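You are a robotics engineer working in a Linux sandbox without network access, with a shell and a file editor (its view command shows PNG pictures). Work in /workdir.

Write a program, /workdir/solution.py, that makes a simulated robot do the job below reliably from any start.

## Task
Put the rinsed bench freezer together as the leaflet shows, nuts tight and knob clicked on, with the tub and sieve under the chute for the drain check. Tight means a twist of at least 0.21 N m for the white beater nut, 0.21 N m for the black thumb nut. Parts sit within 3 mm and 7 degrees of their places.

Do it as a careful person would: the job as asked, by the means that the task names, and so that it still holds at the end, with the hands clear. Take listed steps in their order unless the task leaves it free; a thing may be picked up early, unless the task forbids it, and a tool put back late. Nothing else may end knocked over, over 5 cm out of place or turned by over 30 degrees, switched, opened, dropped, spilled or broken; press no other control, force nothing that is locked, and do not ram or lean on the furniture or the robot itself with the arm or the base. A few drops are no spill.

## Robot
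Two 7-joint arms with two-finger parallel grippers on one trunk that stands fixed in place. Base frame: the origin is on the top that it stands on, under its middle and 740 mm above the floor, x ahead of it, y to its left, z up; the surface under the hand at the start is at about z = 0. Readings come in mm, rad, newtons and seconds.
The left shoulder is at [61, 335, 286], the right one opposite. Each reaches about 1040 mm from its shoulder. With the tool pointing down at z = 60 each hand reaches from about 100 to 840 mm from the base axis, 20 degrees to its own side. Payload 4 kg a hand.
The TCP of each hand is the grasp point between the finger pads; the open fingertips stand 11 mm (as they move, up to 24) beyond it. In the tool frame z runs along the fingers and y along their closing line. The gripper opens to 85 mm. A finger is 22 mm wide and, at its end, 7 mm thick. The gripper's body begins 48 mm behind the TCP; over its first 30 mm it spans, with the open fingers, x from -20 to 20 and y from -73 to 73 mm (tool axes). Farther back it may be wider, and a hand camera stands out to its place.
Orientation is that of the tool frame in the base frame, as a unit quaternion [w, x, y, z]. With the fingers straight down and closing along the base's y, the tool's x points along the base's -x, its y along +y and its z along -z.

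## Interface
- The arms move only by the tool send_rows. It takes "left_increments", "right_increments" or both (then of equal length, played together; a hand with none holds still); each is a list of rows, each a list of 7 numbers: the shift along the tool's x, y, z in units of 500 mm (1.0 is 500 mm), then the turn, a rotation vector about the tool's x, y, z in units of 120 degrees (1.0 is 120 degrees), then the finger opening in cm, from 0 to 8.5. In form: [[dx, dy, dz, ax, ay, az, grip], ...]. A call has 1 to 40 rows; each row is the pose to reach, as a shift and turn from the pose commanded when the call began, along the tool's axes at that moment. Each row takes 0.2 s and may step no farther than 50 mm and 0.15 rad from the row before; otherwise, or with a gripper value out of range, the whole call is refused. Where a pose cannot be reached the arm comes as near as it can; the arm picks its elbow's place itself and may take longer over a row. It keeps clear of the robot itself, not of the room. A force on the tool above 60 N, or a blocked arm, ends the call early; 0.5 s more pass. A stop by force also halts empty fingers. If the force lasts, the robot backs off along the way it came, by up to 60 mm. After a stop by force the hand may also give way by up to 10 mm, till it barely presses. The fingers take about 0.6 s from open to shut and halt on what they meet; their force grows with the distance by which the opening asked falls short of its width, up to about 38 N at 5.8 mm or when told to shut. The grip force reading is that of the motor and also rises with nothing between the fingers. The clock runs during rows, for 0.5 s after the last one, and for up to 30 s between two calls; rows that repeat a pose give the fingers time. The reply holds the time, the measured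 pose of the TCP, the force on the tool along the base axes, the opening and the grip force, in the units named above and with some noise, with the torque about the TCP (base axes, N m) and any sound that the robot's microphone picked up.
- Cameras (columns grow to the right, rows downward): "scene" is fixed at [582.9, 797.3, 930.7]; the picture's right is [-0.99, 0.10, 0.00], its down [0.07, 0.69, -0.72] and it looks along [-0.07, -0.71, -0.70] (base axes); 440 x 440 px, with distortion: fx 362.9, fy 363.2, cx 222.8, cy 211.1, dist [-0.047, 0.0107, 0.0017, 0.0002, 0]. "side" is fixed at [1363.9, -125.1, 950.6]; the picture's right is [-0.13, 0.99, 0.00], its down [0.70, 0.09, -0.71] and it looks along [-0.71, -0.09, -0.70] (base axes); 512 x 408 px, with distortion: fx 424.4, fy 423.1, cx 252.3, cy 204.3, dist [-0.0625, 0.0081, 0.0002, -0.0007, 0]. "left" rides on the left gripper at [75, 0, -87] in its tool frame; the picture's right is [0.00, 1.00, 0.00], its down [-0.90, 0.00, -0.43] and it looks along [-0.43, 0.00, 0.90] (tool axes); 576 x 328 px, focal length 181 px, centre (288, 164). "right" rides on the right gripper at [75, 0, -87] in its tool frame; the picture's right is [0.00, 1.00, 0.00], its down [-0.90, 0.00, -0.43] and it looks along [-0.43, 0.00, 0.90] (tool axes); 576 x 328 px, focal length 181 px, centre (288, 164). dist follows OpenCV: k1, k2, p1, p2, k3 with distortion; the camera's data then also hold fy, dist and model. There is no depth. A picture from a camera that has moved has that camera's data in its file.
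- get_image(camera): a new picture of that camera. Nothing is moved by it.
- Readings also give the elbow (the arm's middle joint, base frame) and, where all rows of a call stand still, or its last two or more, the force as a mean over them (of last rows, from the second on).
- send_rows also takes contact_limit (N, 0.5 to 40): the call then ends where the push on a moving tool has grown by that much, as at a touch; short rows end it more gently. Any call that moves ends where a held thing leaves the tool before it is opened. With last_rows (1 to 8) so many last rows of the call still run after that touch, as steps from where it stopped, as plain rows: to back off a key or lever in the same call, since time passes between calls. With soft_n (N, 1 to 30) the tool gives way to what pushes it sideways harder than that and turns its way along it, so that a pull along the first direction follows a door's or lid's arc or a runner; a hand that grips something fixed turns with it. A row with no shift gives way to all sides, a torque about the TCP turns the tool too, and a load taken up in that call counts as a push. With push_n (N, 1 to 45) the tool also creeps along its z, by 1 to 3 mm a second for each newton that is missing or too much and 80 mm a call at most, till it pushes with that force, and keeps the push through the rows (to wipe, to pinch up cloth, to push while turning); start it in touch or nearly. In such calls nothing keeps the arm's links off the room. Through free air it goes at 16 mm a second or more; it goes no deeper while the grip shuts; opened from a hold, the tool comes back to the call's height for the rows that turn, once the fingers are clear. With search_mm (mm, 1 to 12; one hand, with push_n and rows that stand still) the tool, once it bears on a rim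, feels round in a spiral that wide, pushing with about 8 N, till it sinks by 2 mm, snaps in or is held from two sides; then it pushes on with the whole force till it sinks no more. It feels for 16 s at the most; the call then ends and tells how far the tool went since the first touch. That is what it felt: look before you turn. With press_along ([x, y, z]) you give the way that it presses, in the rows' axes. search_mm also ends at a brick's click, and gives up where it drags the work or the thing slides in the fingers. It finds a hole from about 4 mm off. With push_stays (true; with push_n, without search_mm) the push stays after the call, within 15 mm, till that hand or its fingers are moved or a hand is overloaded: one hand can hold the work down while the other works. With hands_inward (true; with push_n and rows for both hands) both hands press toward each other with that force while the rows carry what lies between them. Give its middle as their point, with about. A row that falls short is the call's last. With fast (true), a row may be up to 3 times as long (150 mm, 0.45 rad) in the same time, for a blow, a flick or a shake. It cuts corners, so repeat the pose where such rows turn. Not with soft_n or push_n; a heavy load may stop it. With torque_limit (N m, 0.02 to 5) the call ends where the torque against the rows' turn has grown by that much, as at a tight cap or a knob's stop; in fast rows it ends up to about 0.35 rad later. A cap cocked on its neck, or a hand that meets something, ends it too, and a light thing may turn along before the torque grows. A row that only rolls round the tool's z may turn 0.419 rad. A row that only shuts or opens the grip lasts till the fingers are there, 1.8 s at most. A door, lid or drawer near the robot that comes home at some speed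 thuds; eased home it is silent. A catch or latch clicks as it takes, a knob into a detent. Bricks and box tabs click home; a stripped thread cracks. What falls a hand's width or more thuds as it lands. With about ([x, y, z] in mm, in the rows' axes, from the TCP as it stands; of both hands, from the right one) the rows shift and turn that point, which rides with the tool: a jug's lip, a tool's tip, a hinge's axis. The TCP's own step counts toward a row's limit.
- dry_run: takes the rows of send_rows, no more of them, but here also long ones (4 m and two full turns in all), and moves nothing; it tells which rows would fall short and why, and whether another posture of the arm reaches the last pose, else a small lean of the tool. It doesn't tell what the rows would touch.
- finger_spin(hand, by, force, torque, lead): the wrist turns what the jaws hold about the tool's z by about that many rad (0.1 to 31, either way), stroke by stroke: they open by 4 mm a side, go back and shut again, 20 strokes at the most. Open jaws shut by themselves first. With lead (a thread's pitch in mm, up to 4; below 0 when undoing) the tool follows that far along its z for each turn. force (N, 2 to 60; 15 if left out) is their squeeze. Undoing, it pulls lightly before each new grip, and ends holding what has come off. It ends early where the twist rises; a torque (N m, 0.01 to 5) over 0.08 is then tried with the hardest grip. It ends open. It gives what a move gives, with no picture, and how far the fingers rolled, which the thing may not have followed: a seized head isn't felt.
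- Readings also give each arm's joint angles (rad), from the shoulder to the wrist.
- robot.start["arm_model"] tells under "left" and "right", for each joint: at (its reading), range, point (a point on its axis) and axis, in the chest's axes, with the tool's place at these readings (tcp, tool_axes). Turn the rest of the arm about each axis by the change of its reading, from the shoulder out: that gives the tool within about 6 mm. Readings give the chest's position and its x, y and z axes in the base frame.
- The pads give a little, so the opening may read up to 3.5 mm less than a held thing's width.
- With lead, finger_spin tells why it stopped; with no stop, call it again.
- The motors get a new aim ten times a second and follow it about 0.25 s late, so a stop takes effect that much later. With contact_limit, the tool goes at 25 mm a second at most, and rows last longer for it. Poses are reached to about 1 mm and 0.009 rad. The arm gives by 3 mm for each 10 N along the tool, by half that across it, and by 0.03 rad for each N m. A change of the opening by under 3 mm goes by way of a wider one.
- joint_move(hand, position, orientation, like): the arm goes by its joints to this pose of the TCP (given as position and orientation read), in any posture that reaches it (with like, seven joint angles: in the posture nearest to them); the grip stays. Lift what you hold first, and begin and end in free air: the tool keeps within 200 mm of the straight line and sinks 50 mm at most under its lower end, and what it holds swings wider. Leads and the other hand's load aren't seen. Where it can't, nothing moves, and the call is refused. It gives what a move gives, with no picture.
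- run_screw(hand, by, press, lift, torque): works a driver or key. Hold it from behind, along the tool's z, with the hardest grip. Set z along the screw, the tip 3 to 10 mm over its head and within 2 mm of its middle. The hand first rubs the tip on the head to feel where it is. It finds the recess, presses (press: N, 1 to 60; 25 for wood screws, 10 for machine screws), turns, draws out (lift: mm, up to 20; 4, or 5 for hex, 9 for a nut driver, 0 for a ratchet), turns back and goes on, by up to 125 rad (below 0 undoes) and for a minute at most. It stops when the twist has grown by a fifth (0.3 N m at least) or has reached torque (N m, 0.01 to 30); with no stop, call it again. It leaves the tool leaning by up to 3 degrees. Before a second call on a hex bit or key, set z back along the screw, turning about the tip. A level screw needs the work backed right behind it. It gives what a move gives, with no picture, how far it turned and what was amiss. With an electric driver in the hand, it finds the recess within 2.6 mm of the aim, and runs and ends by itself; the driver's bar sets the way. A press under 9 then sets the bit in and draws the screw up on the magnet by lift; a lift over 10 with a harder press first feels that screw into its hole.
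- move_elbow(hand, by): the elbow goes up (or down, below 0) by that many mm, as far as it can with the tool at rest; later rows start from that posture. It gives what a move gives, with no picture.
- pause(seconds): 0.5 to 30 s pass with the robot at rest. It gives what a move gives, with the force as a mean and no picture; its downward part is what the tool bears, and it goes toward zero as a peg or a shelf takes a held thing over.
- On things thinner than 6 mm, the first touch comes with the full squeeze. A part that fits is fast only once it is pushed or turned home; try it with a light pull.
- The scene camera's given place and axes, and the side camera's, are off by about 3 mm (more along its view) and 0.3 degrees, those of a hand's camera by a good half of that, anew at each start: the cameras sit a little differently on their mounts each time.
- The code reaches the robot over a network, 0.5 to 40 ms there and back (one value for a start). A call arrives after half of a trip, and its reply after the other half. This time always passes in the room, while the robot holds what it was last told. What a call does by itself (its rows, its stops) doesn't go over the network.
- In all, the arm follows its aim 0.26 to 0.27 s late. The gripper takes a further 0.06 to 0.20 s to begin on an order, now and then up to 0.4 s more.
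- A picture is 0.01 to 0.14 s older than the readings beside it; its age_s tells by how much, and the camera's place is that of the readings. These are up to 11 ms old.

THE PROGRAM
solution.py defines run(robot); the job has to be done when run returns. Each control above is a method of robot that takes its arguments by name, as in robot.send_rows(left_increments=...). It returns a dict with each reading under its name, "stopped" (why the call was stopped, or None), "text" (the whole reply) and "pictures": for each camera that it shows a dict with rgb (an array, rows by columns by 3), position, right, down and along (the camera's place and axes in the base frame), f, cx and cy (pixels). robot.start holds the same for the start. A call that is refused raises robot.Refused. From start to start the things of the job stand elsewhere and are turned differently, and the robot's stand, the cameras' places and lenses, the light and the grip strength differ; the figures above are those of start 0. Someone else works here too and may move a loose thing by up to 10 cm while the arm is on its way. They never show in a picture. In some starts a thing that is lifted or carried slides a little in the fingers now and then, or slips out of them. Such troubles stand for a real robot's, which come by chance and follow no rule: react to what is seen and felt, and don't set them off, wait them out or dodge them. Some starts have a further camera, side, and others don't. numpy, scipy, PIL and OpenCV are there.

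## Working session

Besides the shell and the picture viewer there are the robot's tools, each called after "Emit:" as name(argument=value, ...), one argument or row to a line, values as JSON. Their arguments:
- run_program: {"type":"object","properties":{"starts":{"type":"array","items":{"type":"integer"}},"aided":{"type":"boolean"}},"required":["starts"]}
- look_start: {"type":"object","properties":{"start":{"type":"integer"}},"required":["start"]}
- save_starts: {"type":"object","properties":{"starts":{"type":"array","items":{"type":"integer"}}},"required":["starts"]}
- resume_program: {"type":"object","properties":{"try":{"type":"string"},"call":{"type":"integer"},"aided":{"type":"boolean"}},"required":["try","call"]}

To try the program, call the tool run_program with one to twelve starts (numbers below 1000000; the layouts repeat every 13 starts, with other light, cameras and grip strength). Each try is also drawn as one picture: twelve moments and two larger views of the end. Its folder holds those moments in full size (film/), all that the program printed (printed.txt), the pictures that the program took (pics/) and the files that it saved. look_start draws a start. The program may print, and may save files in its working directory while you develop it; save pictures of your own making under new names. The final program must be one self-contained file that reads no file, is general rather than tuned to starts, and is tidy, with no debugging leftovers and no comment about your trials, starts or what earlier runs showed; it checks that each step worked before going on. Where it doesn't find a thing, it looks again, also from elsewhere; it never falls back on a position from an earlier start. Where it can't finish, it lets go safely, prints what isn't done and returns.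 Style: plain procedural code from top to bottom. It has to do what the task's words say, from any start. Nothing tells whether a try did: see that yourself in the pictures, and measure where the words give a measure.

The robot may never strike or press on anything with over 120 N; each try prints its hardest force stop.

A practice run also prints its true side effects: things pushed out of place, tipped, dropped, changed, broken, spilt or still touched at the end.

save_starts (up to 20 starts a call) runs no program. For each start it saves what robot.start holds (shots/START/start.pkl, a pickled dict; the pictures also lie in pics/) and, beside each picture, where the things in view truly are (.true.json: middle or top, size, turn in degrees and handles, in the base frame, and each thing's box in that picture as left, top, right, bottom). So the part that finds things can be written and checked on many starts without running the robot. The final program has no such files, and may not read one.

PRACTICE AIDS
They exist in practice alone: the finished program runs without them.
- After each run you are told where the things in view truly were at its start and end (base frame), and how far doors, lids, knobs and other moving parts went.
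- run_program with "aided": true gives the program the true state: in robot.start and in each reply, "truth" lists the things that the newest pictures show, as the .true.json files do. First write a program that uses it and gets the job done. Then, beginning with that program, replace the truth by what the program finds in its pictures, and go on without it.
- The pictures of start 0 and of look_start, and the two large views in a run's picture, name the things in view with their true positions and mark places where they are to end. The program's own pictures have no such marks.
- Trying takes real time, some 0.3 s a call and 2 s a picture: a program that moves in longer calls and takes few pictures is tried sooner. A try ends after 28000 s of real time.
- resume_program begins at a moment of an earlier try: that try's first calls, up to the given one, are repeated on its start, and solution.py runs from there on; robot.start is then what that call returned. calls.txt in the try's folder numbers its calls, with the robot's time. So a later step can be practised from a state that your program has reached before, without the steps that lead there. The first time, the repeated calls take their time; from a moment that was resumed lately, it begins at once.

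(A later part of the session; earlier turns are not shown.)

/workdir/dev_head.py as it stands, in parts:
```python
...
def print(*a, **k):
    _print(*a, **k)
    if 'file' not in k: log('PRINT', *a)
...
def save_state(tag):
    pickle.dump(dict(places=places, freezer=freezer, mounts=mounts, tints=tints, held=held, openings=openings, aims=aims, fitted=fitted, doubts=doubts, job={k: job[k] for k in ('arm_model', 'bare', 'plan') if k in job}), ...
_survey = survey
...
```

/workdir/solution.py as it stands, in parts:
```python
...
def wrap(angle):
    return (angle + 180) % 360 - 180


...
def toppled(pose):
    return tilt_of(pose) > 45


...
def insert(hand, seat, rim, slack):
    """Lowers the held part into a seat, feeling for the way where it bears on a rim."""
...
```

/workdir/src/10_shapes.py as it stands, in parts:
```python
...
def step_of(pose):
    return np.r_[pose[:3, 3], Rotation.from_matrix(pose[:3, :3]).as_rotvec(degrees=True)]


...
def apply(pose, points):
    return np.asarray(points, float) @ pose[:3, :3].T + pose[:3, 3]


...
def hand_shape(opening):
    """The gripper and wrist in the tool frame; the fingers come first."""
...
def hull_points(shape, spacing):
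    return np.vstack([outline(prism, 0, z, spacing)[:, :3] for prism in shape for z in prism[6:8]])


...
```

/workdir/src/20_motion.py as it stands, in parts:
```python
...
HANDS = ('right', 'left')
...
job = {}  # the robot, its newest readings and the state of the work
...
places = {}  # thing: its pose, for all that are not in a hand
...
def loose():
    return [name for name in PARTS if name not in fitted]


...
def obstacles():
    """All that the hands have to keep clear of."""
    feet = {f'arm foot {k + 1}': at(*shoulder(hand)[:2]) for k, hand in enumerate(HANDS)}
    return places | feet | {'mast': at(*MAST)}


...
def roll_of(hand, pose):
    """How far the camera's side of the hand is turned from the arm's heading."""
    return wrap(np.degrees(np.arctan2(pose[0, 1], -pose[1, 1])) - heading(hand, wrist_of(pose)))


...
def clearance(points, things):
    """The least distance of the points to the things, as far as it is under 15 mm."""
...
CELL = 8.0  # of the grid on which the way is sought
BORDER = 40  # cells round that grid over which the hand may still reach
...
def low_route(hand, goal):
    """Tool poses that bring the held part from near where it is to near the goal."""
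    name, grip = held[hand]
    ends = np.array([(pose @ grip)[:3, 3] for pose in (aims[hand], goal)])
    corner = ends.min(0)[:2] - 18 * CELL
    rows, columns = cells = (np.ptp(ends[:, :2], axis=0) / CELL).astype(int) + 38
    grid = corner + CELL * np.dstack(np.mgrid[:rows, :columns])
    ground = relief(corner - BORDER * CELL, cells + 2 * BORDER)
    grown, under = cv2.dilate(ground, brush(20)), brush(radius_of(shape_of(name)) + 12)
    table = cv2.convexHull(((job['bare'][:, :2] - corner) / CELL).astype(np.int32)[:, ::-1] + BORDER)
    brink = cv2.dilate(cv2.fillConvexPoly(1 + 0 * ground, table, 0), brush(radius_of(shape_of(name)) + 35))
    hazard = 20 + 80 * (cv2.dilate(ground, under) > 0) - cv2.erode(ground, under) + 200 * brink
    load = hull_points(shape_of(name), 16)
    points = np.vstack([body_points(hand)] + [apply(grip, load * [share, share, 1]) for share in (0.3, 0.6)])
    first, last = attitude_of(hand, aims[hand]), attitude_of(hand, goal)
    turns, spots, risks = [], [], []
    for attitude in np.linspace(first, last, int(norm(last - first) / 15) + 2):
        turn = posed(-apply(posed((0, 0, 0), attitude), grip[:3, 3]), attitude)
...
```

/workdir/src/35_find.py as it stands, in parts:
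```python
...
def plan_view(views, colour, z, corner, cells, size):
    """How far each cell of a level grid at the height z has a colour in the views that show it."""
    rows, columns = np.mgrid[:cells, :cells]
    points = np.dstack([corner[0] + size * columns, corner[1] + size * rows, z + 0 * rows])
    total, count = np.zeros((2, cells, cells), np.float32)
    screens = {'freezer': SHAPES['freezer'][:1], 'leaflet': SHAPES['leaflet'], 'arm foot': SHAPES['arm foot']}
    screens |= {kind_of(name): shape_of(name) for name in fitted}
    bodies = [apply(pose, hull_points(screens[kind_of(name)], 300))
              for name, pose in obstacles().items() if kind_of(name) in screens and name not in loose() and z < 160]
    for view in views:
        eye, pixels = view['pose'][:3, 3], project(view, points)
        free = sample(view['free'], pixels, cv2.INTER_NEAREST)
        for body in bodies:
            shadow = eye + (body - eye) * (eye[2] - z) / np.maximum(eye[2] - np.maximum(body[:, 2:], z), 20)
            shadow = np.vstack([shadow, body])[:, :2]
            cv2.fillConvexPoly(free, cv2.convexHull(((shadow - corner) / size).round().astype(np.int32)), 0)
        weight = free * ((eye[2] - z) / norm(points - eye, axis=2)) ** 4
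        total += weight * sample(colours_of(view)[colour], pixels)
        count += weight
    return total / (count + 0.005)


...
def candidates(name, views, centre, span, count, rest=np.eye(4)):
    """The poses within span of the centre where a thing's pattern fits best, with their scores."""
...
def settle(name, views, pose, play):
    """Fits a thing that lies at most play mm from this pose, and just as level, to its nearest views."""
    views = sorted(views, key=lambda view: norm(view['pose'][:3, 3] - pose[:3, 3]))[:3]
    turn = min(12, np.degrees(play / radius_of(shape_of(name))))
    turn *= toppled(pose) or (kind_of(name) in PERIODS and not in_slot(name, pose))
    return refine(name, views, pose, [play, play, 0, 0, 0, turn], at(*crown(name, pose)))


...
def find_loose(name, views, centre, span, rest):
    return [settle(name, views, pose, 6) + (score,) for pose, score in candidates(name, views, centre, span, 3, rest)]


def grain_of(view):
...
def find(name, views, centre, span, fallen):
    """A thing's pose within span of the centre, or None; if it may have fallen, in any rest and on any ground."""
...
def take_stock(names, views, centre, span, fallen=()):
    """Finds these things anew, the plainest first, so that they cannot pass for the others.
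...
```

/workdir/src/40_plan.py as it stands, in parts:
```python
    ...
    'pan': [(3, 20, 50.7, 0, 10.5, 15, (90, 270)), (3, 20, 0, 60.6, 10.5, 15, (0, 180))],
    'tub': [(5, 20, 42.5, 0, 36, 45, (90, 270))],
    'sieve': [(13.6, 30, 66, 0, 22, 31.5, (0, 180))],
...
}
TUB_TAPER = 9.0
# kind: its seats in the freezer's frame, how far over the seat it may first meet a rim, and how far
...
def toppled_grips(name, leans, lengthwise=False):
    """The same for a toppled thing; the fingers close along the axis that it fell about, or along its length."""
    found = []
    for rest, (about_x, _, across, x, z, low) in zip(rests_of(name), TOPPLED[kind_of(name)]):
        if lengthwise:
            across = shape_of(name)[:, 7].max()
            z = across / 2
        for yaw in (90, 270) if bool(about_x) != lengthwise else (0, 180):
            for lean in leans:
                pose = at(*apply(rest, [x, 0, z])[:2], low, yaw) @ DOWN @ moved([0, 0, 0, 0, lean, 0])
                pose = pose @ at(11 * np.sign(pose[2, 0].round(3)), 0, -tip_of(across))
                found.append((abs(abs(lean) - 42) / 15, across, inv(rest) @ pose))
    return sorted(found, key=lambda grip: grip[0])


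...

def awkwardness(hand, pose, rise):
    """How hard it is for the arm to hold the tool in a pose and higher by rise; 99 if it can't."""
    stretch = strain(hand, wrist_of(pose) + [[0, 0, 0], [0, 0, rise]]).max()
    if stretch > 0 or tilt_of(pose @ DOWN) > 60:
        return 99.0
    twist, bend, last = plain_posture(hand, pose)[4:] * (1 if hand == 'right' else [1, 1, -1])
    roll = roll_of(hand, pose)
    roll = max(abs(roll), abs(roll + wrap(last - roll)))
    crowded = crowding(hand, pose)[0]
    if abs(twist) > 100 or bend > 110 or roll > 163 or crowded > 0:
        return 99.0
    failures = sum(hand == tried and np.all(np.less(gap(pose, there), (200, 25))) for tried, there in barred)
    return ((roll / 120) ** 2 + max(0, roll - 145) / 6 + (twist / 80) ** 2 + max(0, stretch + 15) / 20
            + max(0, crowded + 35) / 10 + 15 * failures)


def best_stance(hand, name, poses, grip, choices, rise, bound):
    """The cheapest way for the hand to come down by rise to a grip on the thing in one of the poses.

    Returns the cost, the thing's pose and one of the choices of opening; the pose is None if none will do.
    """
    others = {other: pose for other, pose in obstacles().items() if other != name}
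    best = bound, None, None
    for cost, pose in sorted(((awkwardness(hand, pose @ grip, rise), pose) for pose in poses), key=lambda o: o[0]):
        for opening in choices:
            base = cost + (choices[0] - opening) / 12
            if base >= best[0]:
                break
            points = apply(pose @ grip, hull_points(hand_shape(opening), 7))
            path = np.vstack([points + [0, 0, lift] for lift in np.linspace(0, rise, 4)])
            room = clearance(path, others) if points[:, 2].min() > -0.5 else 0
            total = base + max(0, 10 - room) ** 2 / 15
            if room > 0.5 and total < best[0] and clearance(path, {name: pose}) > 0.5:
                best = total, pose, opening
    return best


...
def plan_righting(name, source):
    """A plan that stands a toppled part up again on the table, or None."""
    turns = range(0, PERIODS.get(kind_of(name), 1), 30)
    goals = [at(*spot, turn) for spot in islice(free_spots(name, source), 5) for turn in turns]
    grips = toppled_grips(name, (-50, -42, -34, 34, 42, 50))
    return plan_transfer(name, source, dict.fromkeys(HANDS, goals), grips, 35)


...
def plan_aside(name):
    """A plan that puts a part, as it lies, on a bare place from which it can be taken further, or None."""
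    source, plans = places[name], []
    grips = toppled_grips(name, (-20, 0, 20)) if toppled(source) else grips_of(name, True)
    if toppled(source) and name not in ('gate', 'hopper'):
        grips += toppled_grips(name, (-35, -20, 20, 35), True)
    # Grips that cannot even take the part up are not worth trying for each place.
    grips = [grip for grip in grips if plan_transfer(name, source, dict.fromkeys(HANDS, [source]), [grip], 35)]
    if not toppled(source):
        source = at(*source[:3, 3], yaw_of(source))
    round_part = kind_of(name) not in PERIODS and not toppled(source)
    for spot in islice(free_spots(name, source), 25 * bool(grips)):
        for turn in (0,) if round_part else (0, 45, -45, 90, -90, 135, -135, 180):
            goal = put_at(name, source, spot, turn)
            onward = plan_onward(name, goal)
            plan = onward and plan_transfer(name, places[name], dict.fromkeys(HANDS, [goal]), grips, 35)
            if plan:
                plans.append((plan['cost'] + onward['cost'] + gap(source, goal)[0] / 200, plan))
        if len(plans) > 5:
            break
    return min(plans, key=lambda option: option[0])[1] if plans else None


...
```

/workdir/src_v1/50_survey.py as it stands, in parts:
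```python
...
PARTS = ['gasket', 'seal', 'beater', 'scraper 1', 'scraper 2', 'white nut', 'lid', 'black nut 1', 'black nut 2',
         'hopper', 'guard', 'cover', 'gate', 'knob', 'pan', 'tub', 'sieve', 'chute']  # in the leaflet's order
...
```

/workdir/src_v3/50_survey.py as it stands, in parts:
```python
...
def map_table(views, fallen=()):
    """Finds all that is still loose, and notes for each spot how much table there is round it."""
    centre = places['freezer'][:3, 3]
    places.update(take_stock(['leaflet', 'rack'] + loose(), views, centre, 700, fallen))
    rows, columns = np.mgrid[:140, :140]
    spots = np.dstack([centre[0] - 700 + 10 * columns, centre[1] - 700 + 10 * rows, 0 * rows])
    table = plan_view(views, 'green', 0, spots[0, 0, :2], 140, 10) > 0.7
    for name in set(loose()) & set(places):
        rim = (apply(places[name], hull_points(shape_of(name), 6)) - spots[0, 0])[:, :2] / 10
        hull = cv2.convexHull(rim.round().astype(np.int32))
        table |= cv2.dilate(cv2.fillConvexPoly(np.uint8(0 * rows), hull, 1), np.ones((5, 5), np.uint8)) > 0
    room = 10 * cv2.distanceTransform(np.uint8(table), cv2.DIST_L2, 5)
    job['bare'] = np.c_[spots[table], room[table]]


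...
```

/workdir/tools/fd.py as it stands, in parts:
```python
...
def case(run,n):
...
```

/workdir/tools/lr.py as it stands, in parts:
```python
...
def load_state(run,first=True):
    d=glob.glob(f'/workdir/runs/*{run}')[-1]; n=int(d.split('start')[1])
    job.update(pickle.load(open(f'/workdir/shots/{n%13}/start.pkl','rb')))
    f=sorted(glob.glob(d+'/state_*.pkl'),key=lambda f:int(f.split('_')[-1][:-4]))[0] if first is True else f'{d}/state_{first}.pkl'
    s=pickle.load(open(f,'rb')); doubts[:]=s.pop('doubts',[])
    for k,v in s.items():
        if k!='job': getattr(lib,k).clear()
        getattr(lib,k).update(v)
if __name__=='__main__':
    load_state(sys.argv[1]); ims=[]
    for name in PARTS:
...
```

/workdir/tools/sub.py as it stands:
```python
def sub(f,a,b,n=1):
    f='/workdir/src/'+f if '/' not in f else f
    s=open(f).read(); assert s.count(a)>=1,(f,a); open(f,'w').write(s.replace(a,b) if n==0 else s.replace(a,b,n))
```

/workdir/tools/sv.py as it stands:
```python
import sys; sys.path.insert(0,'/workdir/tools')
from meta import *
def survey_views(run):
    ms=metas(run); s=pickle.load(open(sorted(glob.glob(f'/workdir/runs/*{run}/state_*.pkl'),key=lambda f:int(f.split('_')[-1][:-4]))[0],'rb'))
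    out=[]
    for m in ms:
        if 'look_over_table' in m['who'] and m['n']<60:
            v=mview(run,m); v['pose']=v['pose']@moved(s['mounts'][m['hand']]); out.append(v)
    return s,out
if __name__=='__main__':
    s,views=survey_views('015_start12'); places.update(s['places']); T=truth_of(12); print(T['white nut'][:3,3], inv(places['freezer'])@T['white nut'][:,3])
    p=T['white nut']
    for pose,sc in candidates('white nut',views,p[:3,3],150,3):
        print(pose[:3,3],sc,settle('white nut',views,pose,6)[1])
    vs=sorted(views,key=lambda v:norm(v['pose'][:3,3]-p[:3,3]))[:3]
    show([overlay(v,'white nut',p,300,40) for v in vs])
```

```bash
cd /workdir && python3 - <<'E'
import sys; sys.path.insert(0,'tools')
from sub import sub
f='40_plan.py'
sub(f,"TUB_TAPER = 9.0","TUB_TAPER = 12.0  # of its wall under the lip")
sub(f,"'tub': [(5, 20, 42.5,","'tub': [(5, 20, 41.7,")
sub(f,'''def awkwardness(hand, pose, rise):
    """How hard it is for the arm to hold the tool in a pose and higher by rise; 99 if it can't."""''',
'''def awkwardness(hand, pose, rise, backbend=False):
    """How hard it is for the arm to hold the tool in a pose and higher by rise; 99 if it can't."""''')
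sub(f,"""    roll = roll_of(hand, pose)
    roll = max(""","""    backbend = backbend and abs(twist) > 100
    twist, last, roll = wrap(twist + 180 * backbend), last + 180 * backbend, roll_of(hand, pose)
    roll = max(""")
sub(f,"+ max(0, crowded + 35) / 10 + 15 * failures)","+ max(0, crowded + 35) / 10 + 15 * failures + 15 * backbend)")
sub(f,"""    for cost, pose in sorted(((awkwardness(hand, pose @ grip, rise), pose) for pose in poses), key=lambda o: o[0]):
""","""    options = [(awkwardness(hand, pose @ grip, rise, toppled(pose)), pose) for pose in poses]
    for cost, pose in sorted(options, key=lambda option: option[0]):
""")
f='50_survey.py'
sub(f,"""    places.update(take_stock(['leaflet', 'rack'] + loose(), views, centre, 700, fallen))
    rows, columns""","""    rows, columns""")
sub(f,"""    for name in set(loose()) & set(places):
""","""    sure = cv2.morphologyEx(np.uint8(table), cv2.MORPH_OPEN, np.ones((3, 3), np.uint8)) > 0
    job['table'] = cv2.convexHull(np.float32(spots[sure][:, :2]))
    places.update(take_stock(['leaflet', 'rack'] + loose(), views, centre, 700, fallen))
    for name in set(loose()) & set(places):
""")
sub('20_motion.py',"""table = cv2.convexHull(((job['bare'][:, :2] - corner) / CELL).astype(np.int32)[:, ::-1] + BORDER)""","""table = ((job['table'] - corner) / CELL).astype(np.int32)[..., ::-1] + BORDER""")
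sub('35_find.py',"""    return [settle(name, views, pose, 6) + (score,) for pose, score in candidates(name, views, centre, span, 3, rest)]
""","""    return [settle(name, views, pose, 6) + (score,) for pose, score in candidates(name, views, centre, span, 3, rest)
            if cv2.pointPolygonTest(job['table'], pose[:2, 3].tolist(), True) > -25]
""")
sub('/workdir/tools/lr.py',"        getattr(lib,k).update(v)\n","        getattr(lib,k).update(v)\n    job['table']=cv2.convexHull(np.float32(job['bare'][:,:2]))\n")
sub('/workdir/dev_head.py',"('arm_model', 'bare', 'plan')","('arm_model', 'bare', 'plan', 'table')")
E
cat > optd.py <<'E'

SKIP_SPIN = True
DROP = 0.3
ODDS = {'gate': 1, 'scraper': 0.6, 'hopper': 0.6}
CAP = 2000
E
cat >> tools/remap.py <<'E'
    print('   table',job['table'][:,0].min(0),job['table'][:,0].max(0),'least margin',min(round(cv2.pointPolygonTest(job['table'],p[:2,3].tolist(),True)) for k,p in s['places'].items() if k in PARTS))
E
export OMP_NUM_THREADS=1; ((timeout 400 python3 tools/fd.py 36@399 34@155 36@430;  timeout 400 python3 tools/remap.py 024_start43 024_start40 024_start35) > /tmp/a.txt 2>&1 & (timeout 400 python3 tools/remap.py 024_start42 024_start39 024_start38 024_start44; python3 tools/lr.py 026_start41 | tail -3| cut -c1-70 ) > /tmp/b.txt 2>&1; wait; cat /tmp/a.txt /tmp/b.txt); ./mk.sh optd.py; python3 -m pyflakes solution.py 2>/dev/null | grep -v redefinition | head
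```

```text
36@399 hopper 4s t65/65 err [-2.8 -2.6 -0.9] z26.0 | landed q0.23 t9/65 err [-10.    3.8  -0.1] z26.0 | aside None 2s
34@155 scraper 1 9s t87/87 err [-1.3  0.7 -0.4] z5.0 | landed q0.16 t4/87 err [-22.3  15.5 -33.3] z5.0 | aside None 0s
36@430 gate 7s t88/88 err [-0.2  0.2 -0. ] z5.0 | landed q0.25 t0/88 err [-108.9    6.4  -43.6] z5.0 | aside 2.1 2s
== 024_start43 bad [] weak [(2.16, 0.71, 'black nut 2'), (2.2, 0.68, 'black nut 1'), (2.22, 0.43, 'pan')] black nut 1: [aside l30 c5 [117.  43.]]r0 c0 (3s) | black nut 2: [aside l30 c4 [267. 313.]]r0 c0 (3s) | guard: [aside l40 c5 [267. 303.]]r0 c5 (8s) | knob: [aside l40 c6 [247. 303.]]r0 c0
Traceback (most recent call last):
  File "/workdir/tools/remap.py", line 31, in <module>
    print('   table',job['table'][:,0].min(0),job['table'][:,0].max(0),'least margin',min(round(cv2.pointPolygonTest(job['table'],p[:2,3].tolist(),True)) for k,p in s['places'].items() if k in PARTS))
                                                                                                                                                                     ~^^^^^^^^^^
TypeError: string indices must be integers, not 'str'
== 024_start42 bad [] weak [(2.18, 0.69, 'beater'), (2.27, 0.6, 'gate'), (2.34, 0.58, 'scraper 2')] gasket: [beater aside r0 c0 [ 545. -810.]]r0 c5 | sieve: [aside r0 c1 [319.  -0.]]r0 c1 (7s)
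Traceback (most recent call last):
  File "/workdir/tools/remap.py", line 31, in <module>
    print('   table',job['table'][:,0].min(0),job['table'][:,0].max(0),'least margin',min(round(cv2.pointPolygonTest(job['table'],p[:2,3].tolist(),True)) for k,p in s['places'].items() if k in PARTS))
                                                                                                                                                                     ~^^^^^^^^^^
TypeError: string indices must be integers, not 'str'
tub          0.1s rows 28 in 5 out 19 clear 14 strain -74 z [14, 14, 1
sieve        0.1s rows 29 in 1 out 11 clear 14 strain -143 z [14, 14, 
chute        0.2s rows 42 in 2 out 10 clear 15 strain -20 z [14, 14, 1
```

```bash
cd /workdir && sed -i "s/for k,p in s\['places'\].items() if k in PARTS/for p in T.values()/" tools/remap.py; cat > /tmp/d1.py <<'E'
import sys; sys.path.insert(0,'/workdir/tools')
from fd import *
for run,n in (('026_start34',155),('026_start36',399)):
    name,views,near,ms=case(run,n); P=find(name,views,near,300,True); places[name]=P; print(name,step_of(P),P[:3,2])
    G=toppled_grips(name,(-20,0,20))+(toppled_grips(name,(-35,-20,20,35),True) if name!='hopper' else [])
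    for c,a,g in G:
        T=P@g
        if T[2,2]>0: continue
        pts=apply(T,hull_points(hand_shape(a+11),7))
        print(a,T[:3,2].round(1),[round(float(awkwardness(h,T,35,True))) for h in HANDS],'self',round(clearance(pts,{name:P}),1),'z',pts[:,2].min().round(1),[(k,round(float(clearance(pts,{k:p})))) for k,p in obstacles().items() if k!=name and clearance(pts,{k:p})<3])
E
export OMP_NUM_THREADS=1; ((python3 /tmp/d1.py;  timeout 400 python3 tools/remap.py 024_start43 024_start35) > /tmp/a.txt 2>&1 & (timeout 400 python3 tools/remap.py 024_start39 024_start38 024_start44 024_start40) > /tmp/b.txt 2>&1; wait; cat /tmp/a.txt /tmp/b.txt | cut -c1-200)
```

```text
scraper 1 [ 325.14 -394.13    3.69   58.76  -78.71  -82.94] [-0.96  0.28  0.05]
24.6 [-0.3  0.1 -0.9] [0, 99] self 5.5 z 0.9 [('freezer', -20)]
24.6 [ 0.3 -0.1 -0.9] [99, 99] self 5.5 z 0.9 [('freezer', -39), ('arm foot 1', -5)]
24.6 [ 0.3 -0.1 -0.9] [99, 99] self 5.5 z 0.9 [('freezer', -39), ('arm foot 1', -5)]
24.6 [-0.3  0.1 -0.9] [99, 99] self 5.5 z 0.9 [('freezer', -20)]
24.6 [-0.  0. -1.] [99, 99] self 5.5 z 0.9 [('freezer', -27)]
24.6 [-0.  0. -1.] [99, 99] self 5.5 z 0.9 [('freezer', -27)]
66.5 [ 0.2  0.5 -0.8] [1, 99] self 5.3 z 2.8 [('freezer', -4)]
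66.5 [-0.2 -0.5 -0.8] [99, 1] self 5.3 z 2.8 [('freezer', -38), ('gasket', -3)]
66.5 [-0.2 -0.5 -0.8] [1, 2] self 5.3 z 2.8 [('freezer', -38), ('beater', -1)]
66.5 [ 0.2  0.5 -0.8] [99, 99] self 5.3 z 2.8 [('freezer', -7)]
66.5 [ 0.1  0.3 -0.9] [99, 99] self 5.3 z 3.2 [('freezer', -7)]
66.5 [-0.1 -0.3 -0.9] [99, 0] self 5.3 z 3.2 [('freezer', -32)]
66.5 [-0.1 -0.3 -0.9] [1, 1] self 5.3 z 3.2 [('freezer', -32), ('gasket', 0), ('beater', 1)]
66.5 [ 0.1  0.3 -0.9] [99, 99] self 5.3 z 3.2 [('freezer', -20)]
hopper [254.12 -66.78  14.62  62.45 -21.72 -34.09] [-0.56 -0.71  0.42]
57 [-0.2 -0.3 -0.9] [0, 1] self 7.7 z 19.6 [('freezer', -7)]
57 [ 0.2  0.3 -0.9] [99, 1] self 4.8 z 19.6 [('freezer', -39)]
57 [ 0.2  0.3 -0.9] [99, 0] self 4.8 z 19.6 [('freezer', -39)]
57 [-0.2 -0.3 -0.9] [99, 1] self 7.7 z 19.6 [('freezer', -7)]
57 [-0.  0. -1.] [0, 1] self 6.2 z 19.8 [('freezer', -19)]
57 [-0.  0. -1.] [99, 0] self 6.2 z 19.8 [('freezer', -19)]
== 024_start43 bad [] weak [(2.16, 0.71, 'black nut 2'), (2.2, 0.68, 'black nut 1'), (2.22, 0.43, 'pan')] black nut 1: [aside l30 c5 [117.  43.]]r0 c0 (3s) | black nut 2: [aside l30 c4 [267. 313.]]r0 
   table [-343.34 -717.13] [1006.66  502.87] least margin 43
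== 024_start35 bad [] weak [(2.29, 0.64, 'seal'), (2.31, 0.57, 'gate'), (2.36, 0.62, 'scraper 2')] 
   table [ -45.3  -890.57] [644.7  389.43] least margin 33
== 024_start39 bad [] weak [(2.25, 0.69, 'black nut 2'), (2.34, 0.71, 'black nut 1'), (2.36, 0.75, 'knob')] black nut 1: [aside l30 c4 [183. 167.]]r0 c0 (3s)
   table [-307.35 -733.05] [1042.65  476.95] least margin 17
== 024_start38 bad [] weak [(2.17, 0.75, 'hopper'), (2.21, 0.7, 'black nut 2'), (2.36, 0.66, 'scraper 2')] seal:r0 c9
   table [ -44.59 -888.9 ] [645.41 391.1 ] least margin 29
== 024_start44 bad [] weak [(2.26, 0.65, 'hopper'), (2.28, 0.7, 'beater'), (2.32, 0.72, 'black nut 2')] gasket: [beater aside r0 c0 [ 505. -489.]]r0 c5 | chute: [aside l20 c6 [220. -42.]]r20 c3 (7s)
   table [ -44.67 -889.08] [645.33 390.92] least margin 44
== 024_start40 bad [] weak [(2.25, 0.61, 'gate'), (2.34, 0.63, 'scraper 2'), (2.35, 0.71, 'lid')] gasket: [beater aside r0 c1 [ 566. -810.]]r0 c5 | black nut 2: [aside l0 c0 [376. 290.]]r0 c0
   table [ -44.31 -890.09] [645.69 389.91] least margin 40
```

```bash
cd /workdir && python3 - <<'E'
import sys; sys.path.insert(0,'tools')
from sub import sub
f='40_plan.py'
sub(f,"            for lean in leans:\n","            for lean in {sign * lean for lean in leans for sign in (1, -1)}:\n")
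sub(f,"found.append((abs(abs(lean) - 42) / 15, across","found.append((abs(abs(lean) - leans[0]) / 15, across")
sub(f,"toppled_grips(name, (-50, -42, -34, 34, 42, 50))","toppled_grips(name, (42, 34, 50))")
sub(f,"toppled_grips(name, (-20, 0, 20))","toppled_grips(name, (0, 20, 35, 48))")
sub(f,"toppled_grips(name, (-35, -20, 20, 35), True)","toppled_grips(name, (20, 35, 48), True)")
E
export OMP_NUM_THREADS=1; (timeout 400 python3 tools/fd.py 36@399 39@171 > /tmp/a.txt 2>&1 & timeout 400 python3 tools/fd.py 34@155 35@512 > /tmp/b.txt 2>&1; wait; cat /tmp/a.txt /tmp/b.txt | cut -c1-200); ./mk.sh optd.py; grep -n "righting_grips\|RIGHTING" solution.py
```

```text
36@399 hopper 3s t65/65 err [-2.8 -2.6 -0.9] z26.0 | landed q0.23 t9/65 err [-10.    3.8  -0.1] z26.0 | aside 5.3 20s
39@171 scraper 1 6s t87/87 err [-0.1  0.6 -0.4] z5.0 | landed q0.39 t3/0 err [  0.7   2.7 -20.9] z41.0 | on 3.7 0s
34@155 scraper 1 8s t87/87 err [-1.3  0.7 -0.4] z5.0 | landed q0.16 t4/87 err [-22.3  15.5 -33.3] z5.0 | aside None 0s
35@512 gate 7s t88/88 err [-0.2  0.9 -0. ] z5.0 | landed q0.22 t4/88 err [-29.1 -15.9 -38. ] z5.0 | aside 0.6 1s
```

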